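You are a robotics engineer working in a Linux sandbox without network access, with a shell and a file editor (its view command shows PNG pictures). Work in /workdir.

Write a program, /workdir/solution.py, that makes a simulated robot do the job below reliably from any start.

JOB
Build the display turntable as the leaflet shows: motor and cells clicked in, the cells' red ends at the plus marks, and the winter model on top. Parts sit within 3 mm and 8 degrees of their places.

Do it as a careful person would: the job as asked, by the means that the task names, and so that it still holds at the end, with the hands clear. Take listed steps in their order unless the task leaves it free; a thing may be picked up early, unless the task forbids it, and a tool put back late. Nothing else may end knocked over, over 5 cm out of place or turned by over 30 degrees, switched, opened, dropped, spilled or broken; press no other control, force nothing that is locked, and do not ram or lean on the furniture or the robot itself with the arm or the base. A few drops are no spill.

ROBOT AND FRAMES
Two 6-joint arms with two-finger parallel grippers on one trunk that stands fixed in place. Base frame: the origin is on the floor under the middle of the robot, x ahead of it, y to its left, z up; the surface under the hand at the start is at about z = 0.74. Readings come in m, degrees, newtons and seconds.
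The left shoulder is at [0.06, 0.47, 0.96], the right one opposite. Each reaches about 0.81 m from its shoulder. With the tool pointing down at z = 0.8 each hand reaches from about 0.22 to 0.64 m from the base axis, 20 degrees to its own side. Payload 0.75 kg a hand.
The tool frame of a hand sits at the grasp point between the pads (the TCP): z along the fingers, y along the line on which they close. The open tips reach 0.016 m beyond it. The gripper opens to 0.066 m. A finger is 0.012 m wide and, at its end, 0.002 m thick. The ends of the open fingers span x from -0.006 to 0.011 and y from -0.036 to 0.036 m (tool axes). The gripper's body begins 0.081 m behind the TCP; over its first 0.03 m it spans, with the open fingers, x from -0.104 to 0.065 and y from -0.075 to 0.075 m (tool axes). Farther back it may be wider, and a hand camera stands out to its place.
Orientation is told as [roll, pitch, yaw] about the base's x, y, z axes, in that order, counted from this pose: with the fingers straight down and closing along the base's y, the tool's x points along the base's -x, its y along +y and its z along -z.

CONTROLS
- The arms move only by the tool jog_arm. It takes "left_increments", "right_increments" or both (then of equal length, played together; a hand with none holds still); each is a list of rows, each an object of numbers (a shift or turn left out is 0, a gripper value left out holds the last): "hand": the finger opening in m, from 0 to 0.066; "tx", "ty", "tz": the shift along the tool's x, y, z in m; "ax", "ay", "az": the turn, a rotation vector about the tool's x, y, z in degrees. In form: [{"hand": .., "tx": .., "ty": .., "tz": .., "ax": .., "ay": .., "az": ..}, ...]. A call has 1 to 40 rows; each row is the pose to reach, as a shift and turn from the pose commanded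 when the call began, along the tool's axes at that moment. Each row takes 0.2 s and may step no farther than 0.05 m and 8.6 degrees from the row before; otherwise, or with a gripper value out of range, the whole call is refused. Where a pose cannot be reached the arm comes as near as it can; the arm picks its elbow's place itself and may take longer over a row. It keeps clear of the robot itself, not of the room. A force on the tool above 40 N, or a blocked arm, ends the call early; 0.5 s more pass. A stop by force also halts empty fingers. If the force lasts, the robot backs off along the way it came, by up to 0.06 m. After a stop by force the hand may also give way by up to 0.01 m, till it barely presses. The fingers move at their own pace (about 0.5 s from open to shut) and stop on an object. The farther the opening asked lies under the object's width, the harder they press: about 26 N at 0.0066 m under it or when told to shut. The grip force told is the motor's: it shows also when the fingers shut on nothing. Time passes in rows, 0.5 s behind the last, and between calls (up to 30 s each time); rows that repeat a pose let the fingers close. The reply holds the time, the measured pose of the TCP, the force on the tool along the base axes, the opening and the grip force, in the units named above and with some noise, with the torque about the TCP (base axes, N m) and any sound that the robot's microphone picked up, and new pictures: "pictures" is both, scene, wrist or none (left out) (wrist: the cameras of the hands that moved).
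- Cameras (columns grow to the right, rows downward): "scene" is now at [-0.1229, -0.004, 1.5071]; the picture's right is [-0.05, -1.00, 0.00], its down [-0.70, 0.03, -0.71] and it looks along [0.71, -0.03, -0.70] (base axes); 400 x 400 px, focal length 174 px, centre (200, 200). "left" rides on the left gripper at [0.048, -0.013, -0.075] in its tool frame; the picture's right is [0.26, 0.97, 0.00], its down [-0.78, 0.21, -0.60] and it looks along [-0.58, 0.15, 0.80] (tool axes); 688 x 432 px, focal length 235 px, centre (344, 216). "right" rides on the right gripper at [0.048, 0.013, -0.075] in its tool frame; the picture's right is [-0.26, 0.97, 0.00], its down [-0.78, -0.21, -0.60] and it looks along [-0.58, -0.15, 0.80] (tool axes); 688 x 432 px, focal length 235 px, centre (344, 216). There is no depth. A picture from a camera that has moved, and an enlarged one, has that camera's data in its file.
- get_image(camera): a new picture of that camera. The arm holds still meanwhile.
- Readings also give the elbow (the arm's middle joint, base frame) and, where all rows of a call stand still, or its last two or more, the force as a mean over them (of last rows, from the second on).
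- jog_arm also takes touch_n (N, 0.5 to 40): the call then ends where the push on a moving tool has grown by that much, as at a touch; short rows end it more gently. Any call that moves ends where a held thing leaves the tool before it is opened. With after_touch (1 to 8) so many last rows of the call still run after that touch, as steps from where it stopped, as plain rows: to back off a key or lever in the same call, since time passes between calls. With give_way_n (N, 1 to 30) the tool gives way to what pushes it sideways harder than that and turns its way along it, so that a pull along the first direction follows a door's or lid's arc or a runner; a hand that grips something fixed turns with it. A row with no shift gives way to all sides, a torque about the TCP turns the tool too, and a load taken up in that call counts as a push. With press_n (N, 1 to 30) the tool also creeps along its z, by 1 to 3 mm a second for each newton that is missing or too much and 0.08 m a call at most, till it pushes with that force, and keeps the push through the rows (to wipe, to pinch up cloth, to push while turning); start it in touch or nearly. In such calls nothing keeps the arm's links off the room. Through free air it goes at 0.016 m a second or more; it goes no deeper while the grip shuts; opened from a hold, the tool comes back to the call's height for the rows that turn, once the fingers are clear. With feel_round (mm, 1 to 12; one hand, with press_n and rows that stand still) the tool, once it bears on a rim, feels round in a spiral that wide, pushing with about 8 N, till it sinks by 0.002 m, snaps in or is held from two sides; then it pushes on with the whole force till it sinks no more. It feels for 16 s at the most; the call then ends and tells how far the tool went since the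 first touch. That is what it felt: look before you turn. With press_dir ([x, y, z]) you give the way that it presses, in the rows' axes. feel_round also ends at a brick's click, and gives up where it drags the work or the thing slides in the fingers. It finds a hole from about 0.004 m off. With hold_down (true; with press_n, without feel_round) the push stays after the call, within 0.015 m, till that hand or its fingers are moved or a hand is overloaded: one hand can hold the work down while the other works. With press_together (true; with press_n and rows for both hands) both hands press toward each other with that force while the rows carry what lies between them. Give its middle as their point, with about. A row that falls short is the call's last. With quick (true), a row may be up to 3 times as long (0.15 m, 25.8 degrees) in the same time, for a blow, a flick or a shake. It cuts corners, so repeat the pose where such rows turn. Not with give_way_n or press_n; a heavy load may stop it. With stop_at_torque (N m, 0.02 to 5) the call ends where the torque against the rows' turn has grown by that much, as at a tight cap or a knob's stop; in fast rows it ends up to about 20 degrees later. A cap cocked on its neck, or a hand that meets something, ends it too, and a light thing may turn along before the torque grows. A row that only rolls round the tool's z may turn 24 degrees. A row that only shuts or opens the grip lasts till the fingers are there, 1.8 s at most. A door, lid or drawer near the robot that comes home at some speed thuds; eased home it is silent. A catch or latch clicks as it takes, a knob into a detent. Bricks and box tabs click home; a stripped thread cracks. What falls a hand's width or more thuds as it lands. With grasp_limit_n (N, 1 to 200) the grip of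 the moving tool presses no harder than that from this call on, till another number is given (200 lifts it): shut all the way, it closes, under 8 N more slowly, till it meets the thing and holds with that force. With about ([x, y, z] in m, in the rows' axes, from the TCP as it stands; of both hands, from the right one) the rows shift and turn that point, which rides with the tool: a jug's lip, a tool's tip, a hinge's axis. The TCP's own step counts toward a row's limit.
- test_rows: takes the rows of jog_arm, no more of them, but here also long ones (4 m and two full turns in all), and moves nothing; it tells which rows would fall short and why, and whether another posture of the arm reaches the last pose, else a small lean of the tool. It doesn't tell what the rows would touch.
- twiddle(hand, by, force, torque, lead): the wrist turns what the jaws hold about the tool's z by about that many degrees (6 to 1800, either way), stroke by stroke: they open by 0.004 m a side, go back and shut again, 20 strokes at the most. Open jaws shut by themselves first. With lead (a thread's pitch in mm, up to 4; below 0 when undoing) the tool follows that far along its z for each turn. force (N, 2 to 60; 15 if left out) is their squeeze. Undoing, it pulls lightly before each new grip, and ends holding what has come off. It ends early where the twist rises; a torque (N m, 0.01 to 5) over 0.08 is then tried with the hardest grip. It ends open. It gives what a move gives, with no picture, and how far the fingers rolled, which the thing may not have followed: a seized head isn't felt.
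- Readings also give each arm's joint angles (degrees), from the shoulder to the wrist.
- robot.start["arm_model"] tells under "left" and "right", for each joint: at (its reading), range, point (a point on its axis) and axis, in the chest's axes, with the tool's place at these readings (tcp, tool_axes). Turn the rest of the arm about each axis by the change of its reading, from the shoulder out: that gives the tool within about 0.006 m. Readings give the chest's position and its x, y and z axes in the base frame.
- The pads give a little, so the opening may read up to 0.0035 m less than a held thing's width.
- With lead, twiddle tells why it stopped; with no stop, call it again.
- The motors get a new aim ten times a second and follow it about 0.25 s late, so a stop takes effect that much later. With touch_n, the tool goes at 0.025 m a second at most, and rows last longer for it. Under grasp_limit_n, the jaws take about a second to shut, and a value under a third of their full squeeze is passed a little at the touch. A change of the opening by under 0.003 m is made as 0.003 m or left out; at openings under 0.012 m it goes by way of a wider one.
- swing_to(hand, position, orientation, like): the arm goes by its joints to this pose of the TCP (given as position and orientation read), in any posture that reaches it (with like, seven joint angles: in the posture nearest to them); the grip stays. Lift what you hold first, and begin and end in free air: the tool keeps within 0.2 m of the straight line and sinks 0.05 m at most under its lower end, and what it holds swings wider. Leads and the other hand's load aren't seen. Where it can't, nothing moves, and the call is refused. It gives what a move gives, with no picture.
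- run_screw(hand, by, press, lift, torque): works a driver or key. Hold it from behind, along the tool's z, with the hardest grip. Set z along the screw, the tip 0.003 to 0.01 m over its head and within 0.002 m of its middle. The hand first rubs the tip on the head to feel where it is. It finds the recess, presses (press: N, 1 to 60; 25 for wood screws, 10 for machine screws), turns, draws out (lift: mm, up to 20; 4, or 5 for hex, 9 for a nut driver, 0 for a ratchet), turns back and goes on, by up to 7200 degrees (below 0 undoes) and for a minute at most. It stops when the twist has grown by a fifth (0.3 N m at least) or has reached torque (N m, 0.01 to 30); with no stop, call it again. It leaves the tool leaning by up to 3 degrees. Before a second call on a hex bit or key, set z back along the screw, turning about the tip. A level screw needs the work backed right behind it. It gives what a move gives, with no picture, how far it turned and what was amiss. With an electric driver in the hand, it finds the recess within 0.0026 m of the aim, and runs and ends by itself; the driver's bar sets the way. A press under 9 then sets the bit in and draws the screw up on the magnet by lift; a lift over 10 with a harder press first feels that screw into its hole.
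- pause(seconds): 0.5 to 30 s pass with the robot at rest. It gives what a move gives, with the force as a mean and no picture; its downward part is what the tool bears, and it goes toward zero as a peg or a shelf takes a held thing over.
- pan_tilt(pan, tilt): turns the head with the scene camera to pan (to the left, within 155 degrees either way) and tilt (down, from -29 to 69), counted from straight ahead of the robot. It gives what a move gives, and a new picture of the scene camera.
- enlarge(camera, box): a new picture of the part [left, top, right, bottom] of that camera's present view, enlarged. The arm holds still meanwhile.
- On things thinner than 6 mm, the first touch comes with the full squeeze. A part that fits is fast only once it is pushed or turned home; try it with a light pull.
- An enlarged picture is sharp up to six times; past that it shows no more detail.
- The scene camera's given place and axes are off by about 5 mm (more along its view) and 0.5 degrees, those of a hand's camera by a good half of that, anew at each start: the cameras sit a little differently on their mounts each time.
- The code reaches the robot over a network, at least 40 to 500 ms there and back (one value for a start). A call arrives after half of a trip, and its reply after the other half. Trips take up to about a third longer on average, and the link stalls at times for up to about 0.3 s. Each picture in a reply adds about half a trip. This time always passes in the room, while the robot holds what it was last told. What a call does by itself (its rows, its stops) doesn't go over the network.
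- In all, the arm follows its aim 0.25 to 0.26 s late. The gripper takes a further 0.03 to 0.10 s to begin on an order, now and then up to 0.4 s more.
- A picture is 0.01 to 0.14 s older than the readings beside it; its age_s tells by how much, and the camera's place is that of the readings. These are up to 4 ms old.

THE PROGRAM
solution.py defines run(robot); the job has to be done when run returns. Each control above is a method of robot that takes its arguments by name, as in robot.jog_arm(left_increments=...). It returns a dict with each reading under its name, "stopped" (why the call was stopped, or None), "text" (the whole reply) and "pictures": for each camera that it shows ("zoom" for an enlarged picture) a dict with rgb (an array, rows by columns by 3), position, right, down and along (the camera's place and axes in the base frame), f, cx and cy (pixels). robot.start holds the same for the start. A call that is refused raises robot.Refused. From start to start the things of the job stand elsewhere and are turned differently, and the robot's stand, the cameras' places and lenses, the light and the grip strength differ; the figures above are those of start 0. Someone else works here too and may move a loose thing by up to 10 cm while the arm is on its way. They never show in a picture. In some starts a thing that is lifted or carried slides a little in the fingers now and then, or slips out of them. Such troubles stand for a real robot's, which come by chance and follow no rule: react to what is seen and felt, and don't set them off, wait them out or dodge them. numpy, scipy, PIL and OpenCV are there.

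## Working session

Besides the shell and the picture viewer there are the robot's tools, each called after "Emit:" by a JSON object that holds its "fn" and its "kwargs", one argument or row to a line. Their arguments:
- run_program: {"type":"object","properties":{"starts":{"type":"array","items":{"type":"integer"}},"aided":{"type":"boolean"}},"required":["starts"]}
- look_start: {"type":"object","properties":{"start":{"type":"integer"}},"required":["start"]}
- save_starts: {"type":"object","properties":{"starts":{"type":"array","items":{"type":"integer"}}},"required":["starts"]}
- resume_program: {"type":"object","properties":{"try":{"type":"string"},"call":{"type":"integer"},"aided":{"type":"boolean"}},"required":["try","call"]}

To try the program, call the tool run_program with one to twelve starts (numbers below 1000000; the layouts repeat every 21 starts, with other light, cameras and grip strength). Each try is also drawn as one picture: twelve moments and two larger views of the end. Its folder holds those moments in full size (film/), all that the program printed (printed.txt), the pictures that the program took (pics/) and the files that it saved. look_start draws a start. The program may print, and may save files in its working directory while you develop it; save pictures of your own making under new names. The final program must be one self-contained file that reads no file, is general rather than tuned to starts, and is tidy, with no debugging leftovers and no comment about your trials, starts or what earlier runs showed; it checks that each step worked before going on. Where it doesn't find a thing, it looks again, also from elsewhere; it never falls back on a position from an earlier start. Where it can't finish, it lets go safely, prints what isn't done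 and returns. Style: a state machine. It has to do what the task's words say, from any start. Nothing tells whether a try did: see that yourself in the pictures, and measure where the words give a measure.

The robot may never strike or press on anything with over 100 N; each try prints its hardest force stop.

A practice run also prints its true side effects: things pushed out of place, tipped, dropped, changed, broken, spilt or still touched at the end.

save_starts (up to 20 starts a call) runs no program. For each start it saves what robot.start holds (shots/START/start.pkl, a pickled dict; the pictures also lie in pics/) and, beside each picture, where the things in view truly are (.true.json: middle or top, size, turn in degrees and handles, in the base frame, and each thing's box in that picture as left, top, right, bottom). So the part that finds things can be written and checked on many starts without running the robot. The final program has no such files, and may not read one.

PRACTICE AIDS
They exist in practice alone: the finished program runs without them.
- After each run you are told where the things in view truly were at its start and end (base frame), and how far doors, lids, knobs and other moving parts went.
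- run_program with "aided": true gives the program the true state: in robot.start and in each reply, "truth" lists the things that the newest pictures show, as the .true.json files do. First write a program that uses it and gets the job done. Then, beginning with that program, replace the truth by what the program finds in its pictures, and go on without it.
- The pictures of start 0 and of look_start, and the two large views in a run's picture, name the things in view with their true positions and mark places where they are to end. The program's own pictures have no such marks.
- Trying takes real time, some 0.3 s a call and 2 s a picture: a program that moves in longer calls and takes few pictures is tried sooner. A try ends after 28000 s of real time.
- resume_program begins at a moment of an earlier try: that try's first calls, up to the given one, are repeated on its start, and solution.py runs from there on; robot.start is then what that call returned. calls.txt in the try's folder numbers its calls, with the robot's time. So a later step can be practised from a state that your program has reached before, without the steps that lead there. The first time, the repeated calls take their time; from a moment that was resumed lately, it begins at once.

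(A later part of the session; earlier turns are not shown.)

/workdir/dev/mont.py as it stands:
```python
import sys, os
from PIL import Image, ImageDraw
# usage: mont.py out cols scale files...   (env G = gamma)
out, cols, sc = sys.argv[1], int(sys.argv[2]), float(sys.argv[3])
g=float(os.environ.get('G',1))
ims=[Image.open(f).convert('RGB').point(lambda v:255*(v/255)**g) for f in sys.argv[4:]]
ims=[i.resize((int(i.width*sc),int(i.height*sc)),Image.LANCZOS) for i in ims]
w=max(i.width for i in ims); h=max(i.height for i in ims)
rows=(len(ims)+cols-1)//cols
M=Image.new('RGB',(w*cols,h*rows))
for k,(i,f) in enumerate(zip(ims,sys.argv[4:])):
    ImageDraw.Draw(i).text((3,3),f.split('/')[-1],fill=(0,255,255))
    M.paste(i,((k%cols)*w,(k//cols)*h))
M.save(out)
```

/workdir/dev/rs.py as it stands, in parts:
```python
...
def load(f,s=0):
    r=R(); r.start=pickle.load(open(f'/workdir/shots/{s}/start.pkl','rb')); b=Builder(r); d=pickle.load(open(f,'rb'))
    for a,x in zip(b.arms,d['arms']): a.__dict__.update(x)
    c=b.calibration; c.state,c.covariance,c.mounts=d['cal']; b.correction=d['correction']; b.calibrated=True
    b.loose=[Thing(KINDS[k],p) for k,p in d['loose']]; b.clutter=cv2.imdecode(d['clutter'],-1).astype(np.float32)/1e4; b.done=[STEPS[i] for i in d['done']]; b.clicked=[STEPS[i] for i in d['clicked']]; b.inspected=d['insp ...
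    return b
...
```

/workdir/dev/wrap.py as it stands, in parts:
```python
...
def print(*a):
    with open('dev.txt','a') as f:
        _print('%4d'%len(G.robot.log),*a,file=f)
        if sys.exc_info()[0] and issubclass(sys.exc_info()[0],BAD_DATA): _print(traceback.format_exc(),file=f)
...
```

```bash
cd /workdir; sed -n 331,680p src/h_builder.py
```

```text
        small = [thing for thing in self.loose if thing.kind in SMALL and apart(thing.pose, base.pose) > BASE.radius]
        relief = self.relief(without=(BASE, *SMALL))
        places = grid(np.arange(.28, .5, .005), np.arange(-.1, .16, .005), self.table)
        passage = np.min([relief.free(start + share * (places - start)) for share in np.linspace(.1, 1, 10)], 0)
        passable = (passage > min(BASE.radius + .01, relief.free(start[None])[0] - .002)) & (relief.free(places) > BASE.radius + .008)
        in_way = [off_way(thing.middle, start, places) < min(BASE.radius + thing.kind.radius + .014, norm((thing.middle - start)[:2]) - MM)
                  for thing in small]
        cost = np.maximum(self.awkwardness(places), 0) + .012 * np.sum(in_way, 0) + .1 * np.maximum(BASE.radius + .03 - relief.free(places), 0)
        best = np.argmin(np.where(passable, cost, np.inf))
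        if not passable[best] or self.awkwardness(places[best]) > self.awkwardness(start) - .02:
            return None
        for thing, blocks in zip(small, in_way):
            if blocks[best]:
                return self.staging_job(thing, (start, places[best]))
        plan = plan_move(self.arms, base, relief, spot_poses(base, places[best]))
        return plan and Job(base, plan, spot=places[best])

    def step_job(self, step, things):
        """Seats the handiest of the things; failing that brings one nearer, or clears the way to one."""
        seats, jobs = [self.base @ seat for seat in step.seats], []
        for thing in things:
            plan = plan_move(self.arms, thing, self.relief(without=[thing]), seats, seating=True)
            jobs += [Job(thing, plan, step)] if plan else []
        if jobs:
            return min(jobs, key=lambda job: job.plan.cost)
        things = sorted(things, key=lambda thing: norm(thing.middle - self.left.shoulder))
        return first(make(thing) for make in (self.staging_job, self.clearing_job) for thing in things)

    def free_spots(self, thing, arm, way=None):
        """Free spots on the table beside a way, first those near the thing, this arm and the one that is to seat it."""
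        places = grid(np.arange(.26, .6, .01), np.arange(-.5, .5, .01), self.table)
        room = self.relief(without=[thing]).free(places)
        room = np.minimum(room, off_way(places, *(way or [self.base[:3, 3]] * 2)) - BASE.radius - .01)
        own, other = (norm((places - each.shoulder)[:, :2]) for each in (arm, self.left if thing.kind in SMALL else self.right))
        cost = 4 * np.maximum(np.abs(other - .43) - .1, 0) + 6 * np.maximum(own - .62, 0)
        cost += norm((places - thing.middle)[:, :2]) + 3 * np.maximum(thing.kind.radius + .04 - room, 0)
        cost[room < thing.kind.radius + .018] = np.inf
        while np.isfinite(cost.min()):
            place = places[cost.argmin()]
            yield place
            cost[norm(places - place) < .035] = np.inf

    def staging_job(self, thing, way=None):
        """Takes a thing to a free spot."""
        relief = self.relief(without=[thing])
        lift = plan_move(self.arms, thing, relief)
        for place in itertools.islice(self.free_spots(thing, lift.arm, way), 30) if lift else ():
            plan = plan_move(self.arms, thing, relief, spot_poses(thing, place))
            if plan:
                return Job(thing, plan, spot=place)
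        return None

    def clearing_job(self, thing):
        """Moves away a neighbour that keeps the hand from the thing."""
        for other in sorted(self.loose, key=lambda other: apart(other.pose, thing.pose) - other.kind.radius)[:5]:
            lift = other is not thing and plan_move(self.arms, thing, self.relief(without=[thing, other]))
            if lift:
                return self.staging_job(other, (thing.middle, carry(lift.pick, -Z * .15)))
        return None

    def targets(self):
        job = self.job
        return [self.base @ seat for seat in job.step.seats] if job.step else spot_poses(job.thing, job.spot)

    def handiest(self, targets):
        """The index of the target to which the hand brings the part most easily, as it holds it now."""
        arm = self.job.arm
        poses = [target @ inverse(arm.held) for target in targets]
        upright = np.argsort([pose[2, 2] for pose in poses])
        relief = self.relief()
        for lift in (0, 3 * MM, 10 * MM):
            _, index = easiest(arm, [poses[index] for index in upright], arm.gap + 8 * MM, relief, Z * lift)
            if index is not None:
                return upright[index]
        raise Trouble(f'the {self.job.kind.name} cannot be put in place as it is held')

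    # The states

    def survey(self):
        for arm in self.arms:
            self.park(arm)
        survey = Survey(mosaic(self.robot, self.table, self.correction), self.table, self.doubted)
        self.loose, self.clutter = survey.take_stock(self.done), survey.clutter()
        base = survey.base and survey.base.pose
        platter = next((thing for thing in self.loose if thing.kind is PLATTER), None)
        if base is None and platter and self.calibrated:
            felt = survey.view.project(carry(platter.pose, Z * .021))
            platter.pose = frame(survey.view.on_level(felt, (self.base @ STEPS[-1].seat)[2, 3]) - Z * .021)
            if COVER in self.done:
                self.loose.remove(platter)
                base = shifted(self.base, (platter.pose - self.base)[:3, 3] * (1, 1, 0))
            elif apart(platter.pose, self.base) < BASE.radius:
                base = self.base
        if base is None:
            raise Trouble('the base is not found')
        earlier, self.base_in_scene = self.base_in_scene, shifted(base, -self.correction)
        if self.calibrated and (self.agrees(base, .012) or apart(earlier, self.base_in_scene) < 3 * MM):
            return self.align_survey(base)
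        self.calibration.base_moved(base)
        return State.CALIBRATE

    def calibrate(self):
        """Both hands look at the base from all sides.  If it is far from where the survey had it, it may have been moved."""
        surveyed = self.base
        if not self.calibrated:
            for arm in self.arms:
                self.sight_fingers(arm)
            self.calibration = Calibration(self.arms, self.table)
            self.calibration.base_moved(surveyed)
        for arm in self.arms[::-1]:
            self.look_round_base(arm)
        self.calibrated = True
        return self.align_survey(surveyed) if self.agrees(surveyed, .02) else State.SURVEY

    def choose(self):
        self.job = None
        if not self.to_do:
            return State.DONE
        step = self.to_do[0]
        things = [thing for thing in self.loose if thing.kind is step.kind]
        if step is COVER and not self.inspected:
            return State.INSPECT
        if not things:
            return State.SEARCH
        if COVER not in self.done and self.awkwardness(self.base[:3, 3]) > .035:
            self.job = self.base_job()
        self.job = self.job or self.step_job(step, things)
        if not self.job:
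            raise Trouble(f'the {step.kind.name} cannot be taken where it lies')
        return State.FETCH

    def search(self):
        """Looks with the hands for a part that the scene camera does not show: in its seat, then all over the table."""
        step = self.to_do[0]
        if not step.clicks and not self.not_in_place(self.right, [step]):
            self.done.append(step)
            return State.CHOOSE
        targets = [self.base[:3, 3], *grid((.32, .55), (.4, .13), self.table), *grid((.32, .55), (-.13, -.4), self.table)]
        for target, arm in zip(targets, [self.left] * 5 + [self.right] * 4):
            for _ in self.tour(arm, target, ((0, .06, .19), (160, -.04, .19))):
                survey = Survey(from_above(arm.look(), self.table), self.table, self.doubted)
                survey.base = Thing(BASE, self.base)
                survey.known.append(survey.base.body)
                survey.explain(self.loose + self.seated(self.base), 4)
                found = survey.find(step.kind, 1)
                if found:
                    self.loose += found
                    return State.CHOOSE
        raise Trouble(f'no {step.kind.name} is found')

    def fetch(self):
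        """Brings the hand over the thing, looks at it, and plans the grip anew."""
        job = self.job
        arm, thing, expected = job.arm, job.thing, job.thing.pose
        job.count_try()
        relief = self.relief(without=[BASE if job.kind is BASE else thing])
        self.travel(arm, shifted(self.clear_above(job.plan.pick), Z * .03), OPEN)
        thing.pose = self.sight_loose(arm, thing, .025)
        for step in self.to_do:
            if step.kind is job.kind and apart(self.base @ step.seat, thing.pose) < .008 and \
                    self.sits(arm, step, self.sight_base(arm, [step])):
                self.loose.remove(thing)
                job.step, arm.clicked = step, False
                return State.PRESS
        near = norm(difference(thing.pose, expected) / spread(15, 12)) < 1
        offset = (expected - thing.pose)[:3, 3] * (1, 1, 0) * near
        plan = plan_move([arm], thing, relief, self.targets(), job.step is not None, offset)
        if not plan and not near:
            return State.CHOOSE
        job.plan = plan or replace(job.plan, pick=thing.pose @ inverse(expected) @ job.plan.pick)
        if norm(difference(job.plan.pick, arm.pose)[:3]) > 20 * DEG:
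            self.travel(arm, shifted(self.clear_above(job.plan.pick), Z * .005))
        return State.GRASP

    def grasp(self):
        job = self.job
        arm, thing, grip = job.arm, job.thing, job.plan.grip
        job.count_try()
        arm.settle(self.clear_above(job.plan.pick), 2 * MM, 3 * MM)
        expected, thing.pose = thing.pose, self.sight_loose(arm, thing, .008)
        pick = job.plan.pick = thing.pose @ inverse(expected) @ job.plan.pick
        change = norm(difference(thing.pose, expected) / spread(8, 4))
        if change > 1:
            return State.FETCH if change > 2.5 else State.GRASP
        arm.grip(grip.hold.opening)
        arm.sink(pick, -7 * MM, 6 * MM)
        if arm.sink(pick) > 3.5 * MM:
            raise Trouble(f'the fingers do not get down round the {job.kind.name}')
        arm.settle(pick, 1.5 * MM, 1.8 * MM)
        arm.grip(0.)
        self.check_grip()
        planned = inverse(grip.pose)
        arm.held = nudged(planned, difference(inverse(arm.pose) @ pick @ planned, planned) * (0, 1, 0, 1, 0, 1))
        job.gripped, job.tries, arm.load, arm.clicked = True, 0, job.kind.weight, False
        if job.kind is BASE:
            return State.DRAG
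        self.loose.remove(thing)
        arm.rise(arm.pose[2, 3] + .015)
        self.check_grip()
        return State.CARRY if job.step else State.SET_DOWN

    def drag(self):
        """Slides the base by its spindle."""
        job, start = self.job, self.job.arm.pose
        job.arm.move(shifted(start, (job.spot - self.base[:3, 3]) * (1, 1, 0)), stride=.01)
        self.calibration.base_moved(shifted(self.base, (job.arm.pose - start)[:3, 3]))
        self.let_go(job.arm)
        for arm in sorted(self.arms, key=lambda arm: arm is not job.arm):
            self.look_round_base(arm)
        return State.CHOOSE

    def set_down(self):
        job, targets = self.job, self.targets()
        arm, goal = job.arm, targets[self.handiest(targets)]
        self.travel(arm, shifted(goal, Z * .015) @ inverse(arm.held))
        self.check_grip()
        if arm.sink(goal, 6 * MM, guided=4 * MM) > 8 * MM:
            raise Trouble(f'something is under the {job.kind.name}')
        self.let_go(arm)
        self.loose.append(Thing(job.kind, goal))
        return State.CHOOSE

    def carry(self):
        """Brings the part over its seat."""
        job = self.job
        job.seat = job.step.seats[self.handiest(self.targets())]
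        self.travel(job.arm, shifted(self.base @ job.seat, Z * (job.step.entry + .01)) @ inverse(job.arm.held))
        return State.LINE_UP

    def line_up(self):
        """Sees the part and the base together and sets the goal; after misses it lies on a spiral round the seat."""
        job, arm = self.job, self.job.arm
        job.count_try()
        self.check_grip()
        self.sight_held(arm)
        seat = (self.base if job.step is COVER else self.sight_base(arm)) @ job.seat
        # A part that bore too high or too low lies farther along the camera's ray than it seems, or less far.
        ray, count = seat[:3, 3] + Z * job.step.entry - arm.camera(arm.joints)[:3, 3], len(job.misses)
        lengths = [miss for miss in job.misses if -2 * MM < miss < 3.5 * MM]
        aside = .8 * MM * max(count - 2, 0) ** .5 * turn(Z * count * 137.5 * DEG) @ X
        job.aside = aside + ray / ray[2] * (np.mean(lengths) if lengths else 0)
        job.goal = shifted(seat, job.aside)
        hover = shifted(job.goal, Z * (job.step.entry + 6 * MM))
        miss = norm(arm.miss(hover) / spread(4, 7))
        if miss > 2.5:
            return State.CARRY
        arm.settle(hover, 2 * MM)
        return State.LINE_UP if miss > 1 else State.SEAT

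    def seat(self):
        job, arm, step = self.job, self.job.arm, self.job.step
        height = arm.sink(job.goal, 4 * MM, guided=step.guided)
        if height > step.guided and not arm.clicked:
            job.misses.append(height + job.aside[2] - step.entry)
            arm.nudge(shifted(job.goal, Z * (step.entry + 6 * MM)), MM)
            if len(job.misses) > 10:
                raise Trouble(f'the {job.kind.name} does not go into its seat')
            return State.LINE_UP
        if step.clicks:
            arm.press(22)
        self.let_go(arm)
        return State.PRESS

    def press(self):
        """Presses on a part that is to click with the fingers' ends, harder each time, till it does."""
        job, arm, step = self.job, self.job.arm, self.job.step
        for force in (27, 36, 46) if step.clicks else ():
            if arm.clicked:
                break
            seat = self.sight_base(arm, [step]) @ step.seat
            top, facing = carry(seat, Z * step.kind.shape.corners[:, 2].max()), arm.pose[:3, :3]
            upright = frame(top, turn(between(facing[:, 2], -Z)) @ facing)
            goal = upright if arm.stretch(upright) < .593 else frame(top, facing)
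            arm.move(shifted(goal, Z * .015), 5 * MM, .01)
            if arm.sink(goal, 6 * MM, guided=6 * MM) < 9 * MM:
                arm.press(force)
            arm.rise(top[2] + .04)
        return State.CHECK

    def check(self):
        """A click shows that a part is home; any other has to be seen in its seat."""
        arm, step = self.job.arm, self.job.step
        arm.rise(self.clear_above(arm.pose)[2, 3])
        arm.grip(OPEN)
        if step.clicks and arm.clicked:
            self.clicked.append(step)
        elif not self.sits(arm, step, self.sight_base(arm, [step])) and self.not_in_place(arm, [step]):
            return self.take_back([step])
        self.done.append(step)
        return State.CHOOSE

    def inspect(self):
        """Looks at all that lies loose in the base before the platter covers it."""
        amiss = self.not_in_place(self.right, [step for step in self.done if step not in self.clicked])
        self.inspected = not amiss
        return self.take_back(amiss)

    def take_back(self, steps):
        """The parts of these steps are not in place; they are first looked for at their seats."""
        for step in steps:
            print(f'the {step.kind.name} does not sit in its seat')
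            self.loose.append(Thing(step.kind, self.base @ step.seat))
        self.done, self.troubles = [step for step in self.done if step not in steps], self.troubles + len(steps)
        return State.CHOOSE

    def recover(self):
        """Puts down what is still in the hand, then looks at the table anew."""
        job = self.job
        if job:
            job.arm.wait()
            if job.gripped and job.step and job.step.clicks and job.arm.clicked:
                self.let_go(job.arm)
                return State.CHECK
            if not job.gripped:
                job.arm.failed_picks.append(job.plan.pick)
            elif job.arm.gap > 3 * MM and job.kind is not BASE and job.rescues < 3:
                job.spot = next(itertools.islice(self.free_spots(job.thing, job.arm), 2 * job.rescues, None), None)
                job.step, job.rescues = None, job.rescues + 1
                if job.spot is not None:
                    return State.SET_DOWN
            self.abandon_job()
        return State.SURVEY

    def give_up(self):
        print('Not done:', ', '.join(step.kind.name for step in self.to_do))
        if self.job:
            self.abandon_job()
        return State.DONE


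def run(robot):
    builder = Builder(robot)
    builder.run()
    for step in builder.done:
        if step.clicks and step not in builder.clicked:
            print(f'The {step.kind.name} is in its seat, but was not heard to click.')
    for arm in builder.arms:
        with contextlib.suppress(Trouble, robot.Refused):
            builder.park(arm)
```

```bash
cd /workdir; cat dev/dbg.py dev/wrap.py dev/drop.py dev/s.sh dev/mk.sh dev/rs.py dev/lv.py dev/sum.py; cat /tmp/sub.py
```

```text
# ---- development only
import pickle
np.set_printoptions(suppress=True, linewidth=200, precision=2)
def show(p): return '[%s | %s]' % (' '.join('%.1f' % v for v in p[:3,3]*1e3), ' '.join('%.1f' % v for v in np.degrees(turn_vector(p[:3,:3]))))
def d6(d): return 'mm[%s] deg[%s]' % (' '.join('%.2f' % v for v in d[3:]*1e3), ' '.join('%.1f' % v for v in np.degrees(d[:3])))
def overlay(view, bodies, sc=1., g=.7, screens=False):
    im = np.clip(255*(np.clip(view.image,0,255)/255.)**g,0,255).astype(np.uint8); im = cv2.resize(im, None, fx=sc, fy=sc, interpolation=cv2.INTER_CUBIC)
    for b,(shape,pose) in enumerate(bodies):
        o = Outline(Drawing(view, [x for i,x in enumerate(bodies) if i!=b]), shape, pose, True, 4.)
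        for u,s in zip(o.pixels,o.signed): cv2.circle(im, tuple(np.round(((u+.5)*sc-.5)*8).astype(int)), 6, ((0,255,0) if b%2==0 else (255,255,0)) if s else (0,200,255), -1, cv2.LINE_AA, 3)
    if screens:
        m = cv2.resize((Drawing(view, []).paint==PAINT['hidden']).astype(np.uint8), im.shape[1::-1], interpolation=cv2.INTER_NEAREST)
        im[(cv2.dilate(m,np.ones((2,2)))-m)>0]=(255,0,255)
    return im
def tile(name, ims, cols=3):
    h=max(i.shape[0] for i in ims); w=max(i.shape[1] for i in ims); rows=-(-len(ims)//cols)
    A=np.zeros((h*rows,w*cols,3),np.uint8)
    for k,i in enumerate(ims): A[k//cols*h:k//cols*h+i.shape[0],k%cols*w:k%cols*w+i.shape[1]]=i
    cv2.imwrite(name,A[...,::-1])
class Logged:
    def __init__(s,robot): s.robot=robot; s.start=robot.start; s.Refused=robot.Refused; s.log=[]
    def __getattr__(s,name):
        def call(**k):
            r=getattr(s.robot,name)(**k); s.log.append((name,k,{a:b for a,b in r.items() if a!='pictures'})); return r
        return call
    def save(s): pickle.dump(s.log,open('log.pkl','wb'))
STD=None
def news(a):
    return [l for l in a.reply['text'].split('\n') if l.strip() and not l.startswith(('left','right','chest','head','time_s')) or 'sound' in l or 'click' in l]
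import time,os,sys,traceback
NAMES={'green cell':CELL,'orange roller':ROLLER,'small motor':MOTOR,'small gear':SMALL_GEAR,'large gear':LARGE_GEAR,'turntable platter':PLATTER,'turntable base':BASE,'mounted winter model':MODEL}
class G: n=0; robot=None; b=None; verbose=False; last=None; state=None
_print=print
def print(*a):
    with open('dev.txt','a') as f:
        _print('%4d'%len(G.robot.log),*a,file=f)
        if sys.exc_info()[0] and issubclass(sys.exc_info()[0],BAD_DATA): _print(traceback.format_exc(),file=f)
def saveview(view,bodies,tag):
    G.n+=1; n='%03d_%d_%s'%(G.n,len(G.robot.log),tag.replace(' ',''))
    cv2.imwrite('o%s.jpg'%n,overlay(view,bodies)[...,::-1],[cv2.IMWRITE_JPEG_QUALITY,85])
    pickle.dump((cv2.imencode('.png',view.image.clip(0,255).astype(np.uint8))[1],view.f,view.centre,view.pose,[p for _,p in bodies],[p for _,p in view.screens],G.gap),open('v%s.pkl'%n,'wb'))
def wrap(cls,name):
    def deco(f):
        orig=getattr(cls,name); setattr(cls,name,lambda *a,**k:f(orig,*a,**k))
    return deco
@wrap(Arm,'look')
def _(o,s,*a,**k):
    G.last=o(s,*a,**k); G.gap=s.gap; return G.last
@wrap(Arm,'listen')
def _(o,s,r):
    o(s,r)
    if r.get('heard') and G.robot: print('      HEARD',r['heard'],'F',s.force)
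@wrap(Kind,'fit')
def _(o,s,*a,**k):
    r=o(s,*a,**k); G.fits.append(r); return r
@wrap(Model,'fit')
def _(o,s,*a,**k):
    r=o(s,*a,**k); G.fits.append(r); return r
G.fits=[]
def scores(): return ' '.join('%.2f'%f.score for f in G.fits[:12])
@wrap(Calibration,'update')
def _(o,s,arm,view,sg):
    d=difference(sg.pose,s.base); r=o(s,arm,view,sg); print('    base',arm.side,'%.2f'%sg.score,sg.count,d6(d),'' if r else 'SURPRISE')
    if sg.score<.8 or not r: saveview(view,[(PLATTER.shape,sg.pose@COVER.seat) if COVER in G.b.done else (BASE.shape,sg.pose)],'base')
    return r
@wrap(Builder,'sight_base')
def _(o,s,arm,*a):
    try: return o(s,arm,*a)
    except Trouble: saveview(G.last,[(BASE.shape,s.calibration.base)],'nobase'); raise
@wrap(Builder,'sight_loose')
def _(o,s,arm,thing,radius):
    G.fits=[]; p=thing.pose
    try: p=o(s,arm,thing,radius); return p
    finally:
        if thing.kind is not BASE: print('    loose',thing.kind.name,scores(),d6(difference(p,thing.pose)),'z %.1f tilt %.0f'%((p[2,3]-s.table)*1e3,np.degrees(np.arccos(min(1,p[2,2]))))); saveview(G.last,[(thing.kind.shape,p)],'loose'+thing.kind.name)
@wrap(Builder,'sight_held')
def _(o,s,arm):
    G.fits=[]; h=arm.held; k=s.job.thing.kind
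    try: o(s,arm)
    finally: print('    held',k.name,scores(),d6(difference(arm.held,h)),'gap %.1f'%(arm.gap*1e3)); saveview(G.last,[(k.shape,arm.held)],'held'+k.name)
@wrap(Builder,'sits')
def _(o,s,arm,step,base):
    G.fits=[]; r=o(s,arm,step,base); f=max(G.fits,key=lambda f:f.score); print('    sits',step.kind.name,r,scores(),d6(difference(inverse(base)@f.pose,step.seat))); saveview(G.last,[(step.kind.shape,f.pose)],'sits'+step.kind.name); return r
@wrap(Arm,'sink')
def _(o,s,goal,*a,**k):
    tr=[]; nd=s.nudge
    def nudge(*x,**y): nd(*x,**y); tr.append('%.1f,%.1f,%.1f/%d'%(*s.miss(goal)[3:]*1e3,s.force[2]))
    s.nudge=nudge
    try: return o(s,goal,*a,**k)
    finally: del s.nudge; print('    sink',d6(s.miss(goal)),'F',s.force,'|',' '.join(tr) if G.state in('seat','press') else len(tr))
@wrap(Arm,'press')
def _(o,s,f):
    z=s.pose[2,3]; n=len(G.robot.log)
    try: o(s,f)
    finally: print('    press',f,'dz %.1f'%((s.pose[2,3]-z)*1e3),'F',s.force,[int(r[s.side+'_contact_force'][2]) for _,_,r in G.robot.log[n:]],s.reply['stopped'] or '')
def state(name):
    @wrap(Builder,name)
    def _(o,s):
        G.b=s; j=s.job; G.state=name
        if name=='choose': dump(s)
        if name not in ('choose','grasp','line_up') and not (name=='press' and (j.arm.clicked or not j.step.clicks)):
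            print(name.upper(),'t=%d/%d'%(max(a.reply['time_s'] for a in s.arms),time.time()-G.t0),*((j.kind.name,j.arm.side,'seat' if j.step else 'spot %s'%j.spot,'cost %.1f pitch %d'%(j.plan.cost,j.plan.grip.pitch),show(j.thing.pose)) if name=='fetch' else (j.kind.name,len(j.misses),j.aside*1e3,np.degrees(j.arm.joints).round()) if name=='seat' else ()))
        r=o(s)
        if name=='survey': print('   ',' '.join('%s %.2f'%(t.kind.name,t.score) for t in s.loose))
        if name=='calibrate': print('   ',s.calibration.state[[0,1,2,3,4,5,12,13,14,15,16,17]]/DEG,'table %.1f'%(s.table*1e3),s.correction*1e3)
        return r
for _n in State:
    if _n is not State.DONE: state(_n.name.lower())
@wrap(Survey,'clutter')
def _(o,s):
    c=o(s); G.n+=1; im=overlay(s.view,s.known,g=1)
    for lo,col in ((.005,(0,0,255)),(.02,(255,0,255))):
        m=(c>lo).astype(np.uint8); im[(cv2.dilate(m,np.ones((2,2)))-m)>0]=col
    n='%03d_%d_survey'%(G.n,len(G.robot.log)); cv2.imwrite('o%s.jpg'%n,np.rot90(im)[...,::-1]); v=s.view
    pickle.dump((cv2.imencode('.png',v.image.clip(0,255).astype(np.uint8))[1],v.f,v.centre,v.pose,[],[],0),open('v%s.pkl'%n,'wb')); return c
KINDS=list(NAMES.values())
def dump(s):
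    arm=lambda a:{k:getattr(a,k) for k in ('mount','nominal_mount','offsets','grip_in_camera','gains','slack','aim','adrift','zero','points','axes','tool','limits','shoulder','joints','gap','force')}
    c=s.calibration
    pickle.dump(dict(arms=[arm(a) for a in s.arms],cal=(c.state,c.covariance,c.mounts),correction=s.correction,loose=[(KINDS.index(t.kind),t.pose) for t in s.loose],clutter=cv2.imencode('.png',(s.clutter*1e4).astype(np.uint16))[1],done=[STEPS.index(x) for x in s.done],clicked=[STEPS.index(x) for x in s.clicked],inspected=s.inspected),open('state%d.pkl'%len(G.robot.log),'wb'))
def restore(s,d):
    for a,x in zip(s.arms,d['arms']): a.__dict__.update(x)
    c=s.calibration; c.state,c.covariance,c.mounts=d['cal']; s.correction=d['correction']; s.calibrated=True
    s.loose=[Thing(KINDS[k],p) for k,p in d['loose']]; s.clutter=cv2.imdecode(d['clutter'],-1).astype(np.float32)/1e4; s.done=[STEPS[i] for i in d['done']]; s.clicked=[STEPS[i] for i in d['clicked']]; s.inspected=d['inspected']
_run=run
def run(robot):
    G.robot=robot=Logged(robot); G.t0=time.time()
    try: _run(robot)
    except Exception: _print(traceback.format_exc())
    finally: robot.save(); print('END troubles',G.b.troubles,'done',len(G.b.done),'real %d'%(time.time()-G.t0))

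# ---- development only: lets parts fall at a random moment, to exercise the recovery
DROP=dict(p=.7, kinds=None)
class D: rng=None; dropped=set(); at=None; job=None
@wrap(Arm,'command')
def _(o,s,aims,gap=None,**opt):
    b=G.b; j=b and b.job
    if D.rng is None: D.rng=np.random.default_rng(int(G.robot.start['pictures']['scene']['rgb'].astype(np.int64).sum()))
    if j and j.gripped and j.arm is s and G.state in('carry','set_down') and j.kind is not BASE:
        if D.job is not j:
            D.job=j; key=len(b.done); D.at=None
            if key not in D.dropped and (DROP['kinds'] is None or j.kind.name in DROP['kinds']) and D.rng.random()<DROP['p']:
                D.at=D.rng.integers(0,24); D.dropped.add(key)
        if D.at is not None:
            if D.at<len(aims):
                n=D.at+1; D.at=None; o(s,list(aims[:n]),gap,**opt); o(s,[s.aim],min(OPEN,s.gap+.004)); o(s,[s.aim]*2,0.); s.lose_aim(); b.troubles-=1
                print('DROP',j.kind.name,'at',s.pose[:3,3]*1e3); raise Trouble('test drop')
            D.at-=len(aims)
    return o(s,aims,gap,**opt)
@wrap(Survey,'take_stock')
def _(o,s,done):
    r=o(s,done); T={}
    for n,k,rep in G.robot.log[-12:]:
        for t in rep.get('truth') or []:
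            if t['name'] in NAMES: T[t['name'],tuple(np.round(t['centre'],2))]=t
    odd=[t for t in T.values() if t['tilt']>4 and t['name']!='orange roller' and t['name']!='green cell']
    if odd: print('    TILTED',[(t['name'],t['centre'],t['tilt']) for t in odd])
    return r
python3 dev/sum.py "$@" | cut -c1-200 | awk '{k=$0; sub(/^ *\[[0-9]+ /,"",k); if(k==p){n++}else{if(n)print "      x" n; n=0; print}; p=k}'
cd /workdir; cat src/*.py dev/dbg.py dev/wrap.py "$@" > solution.py; python3 -c "exec(open('/workdir/solution.py').read())"
import sys,time; sys.path.insert(0,'/workdir/dev')
exec(open('/workdir/dev/sv.py').read())
KINDS=list(NAMES.values())
class R:
    Refused=KeyError
def load(f,s=0):
    r=R(); r.start=pickle.load(open(f'/workdir/shots/{s}/start.pkl','rb')); b=Builder(r); d=pickle.load(open(f,'rb'))
    for a,x in zip(b.arms,d['arms']): a.__dict__.update(x)
    c=b.calibration; c.state,c.covariance,c.mounts=d['cal']; b.correction=d['correction']; b.calibrated=True
    b.loose=[Thing(KINDS[k],p) for k,p in d['loose']]; b.clutter=cv2.imdecode(d['clutter'],-1).astype(np.float32)/1e4; b.done=[STEPS[i] for i in d['done']]; b.clicked=[STEPS[i] for i in d['clicked']]; b.inspected=d['inspected']
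    return b
def why(b,thing):
    rel=b.relief(without=[thing]); rows=[]
    for g in thing.kind.grips:
        for arm in b.arms:
            for tw in g.twins:
                p=thing.pose@tw@g.pose
                if arm.stretch(p)<.62 and arm.solve(p) is not None: rows.append((round(arm.stretch(p),3),round(g.cost,1),g.hold.width,g.pitch,arm.side,[round(rel.room(carry(p,hand_cloud(g.hold.opening)),m)*1e3,1) for m in (1,3,6)],arm.solve(shifted(p,Z*.05)) is not None))
    return rows
def why2(b,thing,n=14):
    rel=b.relief(without=[thing]); rows=[]
    for arm in b.arms:
        lim=arm.limits.copy(); arm.limits=np.radians([[-180,180]]*6)
        for g in thing.kind.grips:
            for tw in g.twins:
                p=thing.pose@tw@g.pose
                if arm.stretch(p)<.605 and arm.solve(p) is not None:
                    r=rel.room(carry(p,hand_cloud(g.hold.opening)),1)*1e3
                    if r>-3: rows.append('%.3f w%d p%d %s room %.1f %s'%(arm.stretch(p),g.hold.width,g.pitch,arm.side,r,np.degrees(arm.solve(p)).round(1)))
        arm.limits=lim
    print('\n'.join(sorted(rows)[:n]))
def last(run): return max(glob.glob(f'/workdir/runs/{run}/state*.pkl'),key=lambda f:int(f.split('state')[-1][:-4]))
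import sys,glob,pickle,time
exec(''.join(open(f).read() for f in sorted(glob.glob('/workdir/src/*.py')))+open('/workdir/dev/dbg.py').read())
def loadview(f,shrink=1.):
    png,ff,c,pose,bodies,screens,gap=pickle.load(open(f,'rb')); im=cv2.imdecode(png,-1)
    if shrink!=1: im=cv2.resize(im,None,fx=shrink,fy=shrink,interpolation=cv2.INTER_AREA)
    v=View(dict(rgb=im,f=ff*shrink,cx=(c[0]+.5)*shrink,cy=(c[1]+.5)*shrink),pose,np.ones(3)); v.screens=[(hand_shape(gap),p) for p in screens]
    return v,bodies
KIND={k.name.replace(' ',''):k for k in (CELL,ROLLER,MOTOR,SMALL_GEAR,LARGE_GEAR,PLATTER,MODEL)}
import sys,re,glob
# compact summary of runs
for d in sorted(sum((glob.glob(f'/workdir/runs/{a}*') for a in sys.argv[1:]),[])):
    L=open(d+('/dev.txt' if glob.glob(d+'/dev.txt') else '/printed.txt')).read().split('\n'); out=[]; pokes={}; cur=None
    for l in L:
        t=l[5:]
        if t.startswith('FETCH'):
            m=re.match(r'FETCH t=\S+ (.*?) (left|right) (seat|spot)',t); out.append('%s%s%s'%(m[1][:3],m[2][0].upper(),'' if m[3]=='seat' else '>'))
        elif t.startswith('SEAT'): out[-1]+='.'
        elif t.startswith('PRESS'): out[-1]+='P'
        elif 'HEARD' in t:
            m=re.search(r'HEARD (.*) F \[(.*)\]',t); out.append('<%s %d>'%(m[1],float(m[2].split()[2])))
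        elif t.strip().startswith(('DROP','TILTED','SEARCH','GIVE_UP','END','Not done','The ','the ')) or re.match(r'[a-z_]+: ',t) or 'SURPRISE' in t or 'Error' in l or 'Traceback' in l: out.append('\n   [%s %s]'%(l[:4].strip(),t[:110].strip()))
    print(d.split('/')[-1],' '.join(out))
def sub(f,a,b):
    f='/workdir/'+f; s=open(f).read(); assert s.count(a)==1,(f,s.count(a),a); open(f,'w').write(s.replace(a,b))
```

```bash
cd /workdir; ls runs/025_start303 | head -20; grep -v '^ ' runs/025_start303/dev.txt | tail -90 | cut -c1-220
```

```text
calls.txt
dev.txt
film
film.png
log.pkl
o001_13_survey.jpg
o002_39_base.jpg
o003_41_loosecell.jpg
o004_46_loosecell.jpg
o005_73_survey.jpg
o006_96_looseroller.jpg
o007_101_looseroller.jpg
o008_123_loosesmallgear.jpg
o009_125_loosesmallgear.jpg
o010_145_survey.jpg
o011_147_loosesmallgear.jpg
o012_150_loosesmallgear.jpg
o013_177_loosemotor.jpg
o014_179_loosemotor.jpg
o015_248_loosecell.jpg
```

```bash
cd /workdir; sh dev/s.sh 025_start303; grep -n -i 'roller\|SEARCH\|INSPECT\|DROP' runs/025_start303/dev.txt | tail -70 | cut -c1-200
```

```text
025_start303 
   [39 base left 0.66 577 mm[-40.60 21.09 -0.27] deg[-0.1 0.2 0.5] SURPRISE] celL> 
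   [58 DROP cell at [348.33 179.51 774.15]] 
   [58 set_down: test drop] rolL> smaR> 
   [130 grasp: the small gear is not in the fingers] smaR> motL> basR> celL. <snap 4> celL 
   [302 DROP cell at [320.25 132.73 814.74]] 
   [302 carry: test drop] celL> celL. <snap 19> motL. <snap 17> larL> larL. smaL... rolL. rolL 
   [575 DROP roller at [315.47 106.34 804.32]] 
   [575 carry: test drop] rolL. rolR> 
   [626 fetch: the roller is not where it was seen] 
   [640 SEARCH t=911/1042] 
   [665 choose: the roller cannot be taken where it lies] rolR> 
   [677 fetch: the roller is not where it was seen] rolL> rolL> 
   [703 grasp: the roller is not where it was seen] 
   [717 SEARCH t=1078/1407] 
   [737 choose: the roller cannot be taken where it lies] 
   [747 SEARCH t=1145/1518] plaR 
   [775 carry: the right arm did not arrive: stopped in row 7 (right hand): the held thing left the tool; the commande] plaR. modR 
   [845 DROP model at [ 423.85 -453.5   836.96]] 
   [845 carry: test drop] modR. 
   [899 END troubles 7 done 10 real 1778]
2:  13     platter 1.00 model 0.95 large gear 0.92 cell 1.00 cell 0.98 roller 0.94 roller 0.94 roller 0.90 small gear 0.91 motor 0.77
21:  58 DROP cell at [348.33 179.51 774.15]
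22:  58 set_down: test drop
25:  73     platter 1.00 model 0.94 large gear 0.92 cell 0.98 cell 0.98 roller 0.95 roller 0.89 roller 0.86 small gear 0.91 motor 0.64
38:  94 FETCH t=189/196 roller left spot [0.42 0.16 0.74] cost 4.2 pitch 8 [440.2 46.7 750.1 | 0.0 -0.0 87.0]
39:  96     loose roller 0.75 0.80 0.77 mm[0.83 0.19 -0.01] deg[0.0 -0.0 -3.2] z 9.0 tilt 0
40: 101     loose roller 0.85 0.85 0.84 mm[0.39 0.17 0.01] deg[-0.0 0.0 0.0] z 9.0 tilt 0
53: 145     platter 1.00 model 0.94 large gear 0.92 cell 1.00 cell 0.94 roller 0.95 roller 0.95 roller 0.86 small gear 0.91 motor 0.72
103: 302 DROP cell at [320.25 132.73 814.74]
104: 302 carry: test drop
107: 317     platter 1.00 model 0.95 large gear 0.92 cell 0.66 roller 0.94 roller 0.88 roller 0.86 small gear 0.83 motor 0.70
184: 525 FETCH t=770/816 roller left seat cost 2.0 pitch 0 [476.3 161.3 750.5 | 0.0 -0.0 12.5]
185: 528     loose roller 0.78 0.80 0.80 mm[1.56 -0.36 -0.15] deg[0.0 -0.0 1.8] z 9.0 tilt 0
186: 530     loose roller 0.79 0.82 0.82 mm[-0.30 -0.11 -0.01] deg[0.0 -0.0 -0.3] z 9.0 tilt 0
190: 541     held roller 0.79 0.80 mm[-0.17 0.06 0.78] deg[-0.0 0.4 -0.0] gap 16.5
192: 542 SEAT t=790/840 roller 0 [0. 0. 0.] [49. 50. 59.  9. 67. 32.]
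196: 555     sits roller True 0.79 mm[0.11 0.81 0.13] deg[0.0 0.0 -0.1]
197: 555 FETCH t=802/858 roller left seat cost 2.0 pitch 0 [421.4 159.2 750.5 | 0.0 -0.0 48.5]
198: 557     loose roller 0.85 0.87 0.87 mm[1.47 -0.17 -0.15] deg[0.0 -0.0 -3.4] z 9.0 tilt 0
199: 561     loose roller 0.80 0.82 0.81 mm[-0.23 -0.18 -0.01] deg[-0.0 0.0 0.2] z 9.0 tilt 0
203: 575 DROP roller at [315.47 106.34 804.32]
204: 575 carry: test drop
207: 590     platter 1.00 model 0.93 roller 0.93 roller 0.73
208: 590 FETCH t=839/921 roller left seat cost 3.7 pitch 0 [541.8 124.0 750.4 | 0.0 -0.0 28.6]
209: 592     loose roller 0.81 0.81 0.82 mm[1.49 -1.94 -0.03] deg[0.0 -0.0 -2.0] z 9.0 tilt 0
210: 595     loose roller 0.78 0.79 0.78 mm[-0.31 -0.15 -0.01] deg[0.0 -0.0 0.1] z 9.0 tilt 0
214: 606     held roller 0.90 0.90 mm[0.20 0.01 3.82] deg[0.0 0.3 0.0] gap 16.5
216: 607 SEAT t=872/949 roller 0 [0. 0. 0.] [ 53.  30.  96.   2.  55. -20.]
220: 623     sits roller True 0.72 mm[-0.45 -0.16 -0.15] deg[-0.0 -0.0 1.3]
221: 623 FETCH t=887/977 roller right spot [ 0.26 -0.08  0.74] cost 10.1 pitch 0 [255.3 16.1 758.4 | -0.0 0.0 114.0]
222: 626     loose roller 0.37 0.00 0.00 0.40 0.00 0.00 0.22 0.00 0.13 0.30 0.40 0.00 mm[0.00 0.00 0.00] deg[0.0 0.0 0.0] z 17.1 tilt 0
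223: 626 fetch: the roller is not where it was seen
227: 640 SEARCH t=911/1042
229: 643     sits roller False 0.31 mm[0.70 -0.80 0.01] deg[-0.0 -0.0 0.0]
231: 646     sits roller False 0.26 mm[0.80 0.17 -0.00] deg[-0.0 -0.0 -0.2]
233: 649     sits roller False 0.12 mm[0.49 -0.19 -0.02] deg[-0.0 -0.0 2.3]
235: 652     sits roller False 0.12 mm[-0.10 -0.35 0.02] deg[0.0 0.0 -0.4]
236: 665 choose: the roller cannot be taken where it lies
239: 675     platter 1.00 model 0.94 roller 0.51
240: 675 FETCH t=1000/1188 roller right spot [ 0.26 -0.08  0.74] cost 6.6 pitch 0 [283.0 7.9 758.2 | -0.0 0.0 105.7]
241: 677     loose roller 0.42 0.00 0.00 0.41 0.00 0.00 0.20 0.00 0.34 0.29 0.24 0.33 mm[0.00 0.00 0.00] deg[0.0 0.0 0.0] z 17.0 tilt 0
242: 677 fetch: the roller is not where it was seen
245: 691     platter 1.00 model 0.95 roller 0.51
246: 691 FETCH t=1027/1255 roller left spot [0.27 0.18 0.74] cost 10.8 pitch 0 [254.8 16.0 758.2 | -0.0 0.0 110.7]
247: 693     loose roller 0.29 0.00 0.19 0.34 0.32 0.38 0.19 0.00 0.00 0.21 0.00 0.22 mm[11.33 23.20 23.99] deg[-0.0 -0.0 49.9] z 41.0 tilt 0
248: 697     loose roller 0.36 0.36 0.52 0.26 0.23 0.45 0.23 0.23 0.28 0.30 0.00 0.58 mm[5.57 2.53 -24.00] deg[0.0 0.0 9.9] z 17.0 tilt 0
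249: 697 FETCH t=1051/1313 roller left spot [0.27 0.18 0.74] cost 0.8 pitch 0 [271.7 41.7 758.2 | -0.0 0.0 170.6]
250: 699     loose roller 0.32 0.28 0.56 0.29 0.63 0.39 0.23 0.00 0.24 0.47 0.42 0.48 mm[0.21 -1.05 0.48] deg[0.0 0.0 -0.3] z 17.5 tilt 0
251: 703     loose roller 0.37 0.43 0.39 0.24 0.00 0.25 0.23 0.37 0.00 0.27 0.31 0.40 mm[0.00 0.00 0.00] deg[0.0 0.0 0.0] z 17.5 tilt 0
252: 703 grasp: the roller is not where it was seen
256: 717 SEARCH t=1078/1407
258: 720     sits roller False 0.12 mm[0.66 -0.77 0.01] deg[0.0 0.0 0.0]
260: 723     sits roller False 0.04 mm[-0.84 1.15 -0.01] deg[-0.0 -0.0 0.0]
262: 726     sits roller False 0.14 mm[0.17 -0.52 -0.02] deg[-0.0 -0.0 0.2]
264: 729     sits roller False 0.15 mm[0.25 -0.58 0.03] deg[0.0 0.0 -1.5]
265: 737 choose: the roller cannot be taken where it lies
269: 747 SEARCH t=1145/1518
271: 750     sits roller True 0.65 mm[0.95 -0.78 0.01] deg[-0.0 -0.0 0.6]
272: 750 INSPECT t=1157/1526
276: 755     sits roller False 0.00 mm[0.00 0.00 0.00] deg[0.0 0.0 0.0]
277: 756     sits roller True 0.92 mm[-0.14 -0.27 -0.02] deg[-0.0 0.0 -0.2]
278: 757     sits roller True 0.66 mm[0.49 -0.75 0.01] deg[-0.0 -0.0 0.9]
280: 760     sits roller True 0.73 mm[0.21 0.60 0.02] deg[0.0 0.0 0.2]
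308: 845 DROP model at [ 423.85 -453.5   836.96]
309: 845 carry: test drop
```

```bash
cd /workdir; ls runs/025_start303 | grep -E '^o.*_(7[2-6][0-9])_' ; python3 - <<'E'
import pickle
L=pickle.load(open('runs/025_start303/log.pkl','rb'))
last=None
for i,(n,k,r) in enumerate(L):
    T=[(t['centre'],t['yaw'],t['tilt']) for t in r.get('truth') or [] if 'roller' in t['name']]
    if T and i>570 and len(T)>=2:
        s=str([( [round(x,3) for x in c]) for c,y,t in sorted(T)])
        if s!=last: print(i,n,s)
        last=s
E
tail -30 runs/025_start303/printed.txt | cut -c1-300
```

```text
o068_720_sitsroller.jpg
o069_723_sitsroller.jpg
o070_726_sitsroller.jpg
o071_729_sitsroller.jpg
o072_747_survey.jpg
o073_750_sitsroller.jpg
o074_753_sitslargegear.jpg
o075_754_sitssmallgear.jpg
o076_755_sitsroller.jpg
o077_756_sitsroller.jpg
o078_757_sitsroller.jpg
o079_760_sitsroller.jpg
o080_762_looseplatter.jpg
o081_765_looseplatter.jpg
571 jog_arm [[0.405, 0.022, 0.775], [0.422, 0.162, 0.807], [0.544, 0.127, 0.749], [0.606, 0.285, 0.744]]
572 jog_arm [[0.317, 0.108, 0.808], [0.405, 0.022, 0.775], [0.544, 0.127, 0.749], [0.606, 0.285, 0.744]]
573 jog_arm [[0.405, 0.022, 0.775], [0.544, 0.127, 0.749], [0.606, 0.285, 0.744], [0.669, 0.085, 0.749]]
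574 jog_arm [[0.405, 0.022, 0.775], [0.544, 0.127, 0.749], [0.606, 0.285, 0.744], [0.713, 0.027, 0.749]]
580 jog_arm [[0.405, 0.022, 0.775], [0.544, 0.127, 0.749], [0.713, 0.027, 0.749]]
590 jog_arm [[0.405, 0.022, 0.775], [0.544, 0.127, 0.749], [0.606, 0.285, 0.744], [0.713, 0.027, 0.749]]
600 jog_arm [[0.405, 0.022, 0.775], [0.543, 0.127, 0.749], [0.606, 0.285, 0.744], [0.713, 0.027, 0.749]]
601 jog_arm [[0.405, 0.022, 0.775], [0.543, 0.128, 0.76], [0.606, 0.285, 0.744], [0.713, 0.027, 0.749]]
602 jog_arm [[0.405, 0.022, 0.775], [0.543, 0.128, 0.803], [0.606, 0.285, 0.744], [0.713, 0.027, 0.749]]
603 jog_arm [[0.318, 0.11, 0.805], [0.405, 0.022, 0.775], [0.606, 0.285, 0.744], [0.713, 0.027, 0.749]]
604 jog_arm [[0.318, 0.111, 0.796], [0.405, 0.022, 0.775], [0.606, 0.285, 0.744], [0.713, 0.027, 0.749]]
605 enlarge [[0.317, 0.111, 0.796], [0.405, 0.022, 0.775], [0.606, 0.285, 0.744], [0.713, 0.027, 0.749]]
607 jog_arm [[0.316, 0.112, 0.793], [0.405, 0.022, 0.775], [0.606, 0.285, 0.744], [0.713, 0.027, 0.749]]
608 jog_arm [[0.316, 0.111, 0.791], [0.405, 0.022, 0.775], [0.606, 0.285, 0.744], [0.713, 0.027, 0.749]]
609 jog_arm [[0.317, 0.111, 0.788], [0.405, 0.022, 0.775], [0.606, 0.285, 0.744], [0.713, 0.027, 0.749]]
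610 jog_arm [[0.317, 0.111, 0.786], [0.405, 0.022, 0.775], [0.606, 0.285, 0.744], [0.713, 0.027, 0.749]]
611 jog_arm [[0.317, 0.111, 0.783], [0.405, 0.022, 0.775], [0.606, 0.285, 0.744], [0.713, 0.027, 0.749]]
612 jog_arm [[0.317, 0.11, 0.781], [0.405, 0.022, 0.775], [0.606, 0.285, 0.744], [0.713, 0.027, 0.749]]
613 jog_arm [[0.317, 0.111, 0.778], [0.405, 0.022, 0.775], [0.606, 0.285, 0.744], [0.713, 0.027, 0.749]]
614 jog_arm [[0.316, 0.111, 0.775], [0.405, 0.022, 0.775], [0.606, 0.285, 0.744], [0.713, 0.027, 0.749]]
623 jog_arm [[0.316, 0.111, 0.775], [0.405, 0.022, 0.775], [0.713, 0.027, 0.749]]
640 jog_arm [[0.316, 0.111, 0.775], [0.405, 0.022, 0.775], [0.606, 0.285, 0.744], [0.713, 0.027, 0.749]]
644 get_image [[0.316, 0.111, 0.775], [0.405, 0.022, 0.775], [0.713, 0.027, 0.749]]
647 get_image [[0.316, 0.111, 0.775], [0.405, 0.022, 0.775], [0.606, 0.285, 0.744], [0.713, 0.027, 0.749]]
652 jog_arm [[0.316, 0.111, 0.775], [0.405, 0.022, 0.775], [0.713, 0.027, 0.749]]
654 jog_arm [[0.316, 0.111, 0.775], [0.405, 0.022, 0.775], [0.606, 0.285, 0.744], [0.713, 0.027, 0.749]]
655 get_image [[0.316, 0.111, 0.775], [0.405, 0.022, 0.775], [0.606, 0.285, 0.744]]
658 jog_arm [[0.316, 0.111, 0.775], [0.405, 0.022, 0.775]]
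659 get_image [[0.316, 0.111, 0.775], [0.405, 0.022, 0.775], [0.606, 0.285, 0.744], [0.713, 0.027, 0.749]]
661 get_image [[0.316, 0.111, 0.775], [0.405, 0.022, 0.775], [0.606, 0.285, 0.744]]
664 get_image [[0.316, 0.111, 0.775], [0.405, 0.022, 0.775], [0.606, 0.285, 0.744], [0.713, 0.027, 0.749]]
665 jog_arm [[0.316, 0.111, 0.775], [0.405, 0.022, 0.775], [0.713, 0.027, 0.749]]
675 jog_arm [[0.316, 0.111, 0.775], [0.405, 0.022, 0.775], [0.606, 0.285, 0.744], [0.713, 0.027, 0.749]]
681 jog_arm [[0.316, 0.111, 0.775], [0.405, 0.022, 0.775], [0.713, 0.027, 0.749]]
693 jog_arm [[0.316, 0.111, 0.775], [0.405, 0.022, 0.775], [0.606, 0.285, 0.744], [0.713, 0.027, 0.749]]
707 jog_arm [[0.316, 0.111, 0.775], [0.405, 0.022, 0.775], [0.713, 0.027, 0.749]]
717 jog_arm [[0.316, 0.111, 0.775], [0.405, 0.022, 0.775], [0.606, 0.285, 0.744], [0.713, 0.027, 0.749]]
721 get_image [[0.316, 0.111, 0.775], [0.405, 0.022, 0.775], [0.713, 0.027, 0.749]]
724 get_image [[0.316, 0.111, 0.775], [0.405, 0.022, 0.775], [0.606, 0.285, 0.744], [0.713, 0.027, 0.749]]
729 jog_arm [[0.316, 0.111, 0.775], [0.405, 0.022, 0.775], [0.713, 0.027, 0.749]]
731 jog_arm [[0.316, 0.111, 0.775], [0.405, 0.022, 0.775], [0.606, 0.285, 0.744], [0.713, 0.027, 0.749]]
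732 get_image [[0.316, 0.111, 0.775], [0.405, 0.022, 0.775], [0.606, 0.285, 0.744]]
735 jog_arm [[0.316, 0.111, 0.775], [0.405, 0.022, 0.775]]
736 get_image [[0.316, 0.111, 0.775], [0.405, 0.022, 0.775], [0.606, 0.285, 0.744], [0.713, 0.027, 0.749]]
737 jog_arm [[0.316, 0.111, 0.775], [0.405, 0.022, 0.775], [0.713, 0.027, 0.749]]
747 jog_arm [[0.316, 0.111, 0.775], [0.405, 0.022, 0.775], [0.606, 0.285, 0.744], [0.713, 0.027, 0.749]]
748 get_image [[0.316, 0.111, 0.775], [0.405, 0.022, 0.775], [0.713, 0.027, 0.749]]
819 jog_arm [[0.317, 0.111, 0.775], [0.405, 0.022, 0.775], [0.713, 0.027, 0.749]]
881 get_image [[0.606, 0.285, 0.744], [0.713, 0.027, 0.749]]
```

```bash
cd /workdir/runs/025_start303; python3 ../../dev/mont.py /tmp/m.png 3 0.8 o068_720_sitsroller.jpg o071_729_sitsroller.jpg o073_750_sitsroller.jpg o077_756_sitsroller.jpg o078_757_sitsroller.jpg o079_760_sitsroller.jpg; sed -n 264,282p dev.txt | cut -c1-200
```

```text
 729     sits roller False 0.15 mm[0.25 -0.58 0.03] deg[0.0 0.0 -1.5]
 737 choose: the roller cannot be taken where it lies
 737 RECOVER t=1139/1485
 737 SURVEY t=1139/1485
 747     platter 1.00 model 0.95
 747 SEARCH t=1145/1518
 749     base right 0.93 605 mm[0.33 0.28 0.10] deg[0.1 -0.1 -0.1] 
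 750     sits roller True 0.65 mm[0.95 -0.78 0.01] deg[-0.0 -0.0 0.6]
 750 INSPECT t=1157/1526
 752     base right 0.92 605 mm[-0.19 -0.45 -0.02] deg[0.0 -0.0 -0.1] 
 753     sits large gear True 0.77 mm[0.12 0.53 -0.05] deg[-0.1 -0.1 0.0]
 754     sits small gear True 0.84 mm[0.06 0.08 -0.07] deg[-0.1 -0.2 0.4]
 755     sits roller False 0.00 mm[0.00 0.00 0.00] deg[0.0 0.0 0.0]
 756     sits roller True 0.92 mm[-0.14 -0.27 -0.02] deg[-0.0 0.0 -0.2]
 757     sits roller True 0.66 mm[0.49 -0.75 0.01] deg[-0.0 -0.0 0.9]
 759     base right 0.95 594 mm[0.21 -0.16 0.14] deg[0.0 -0.0 -0.0] 
 760     sits roller True 0.73 mm[0.21 0.60 0.02] deg[0.0 0.0 0.2]
 760 FETCH t=1164/1543 platter right seat cost 1.0 pitch -8 [563.5 -268.3 741.2 | 0.0 -0.0 0.0]
 762     loose platter 0.76 1.00 1.00 mm[-3.51 -2.63 -0.14] deg[-0.0 0.1 0.0] z -0.1 tilt 0
```

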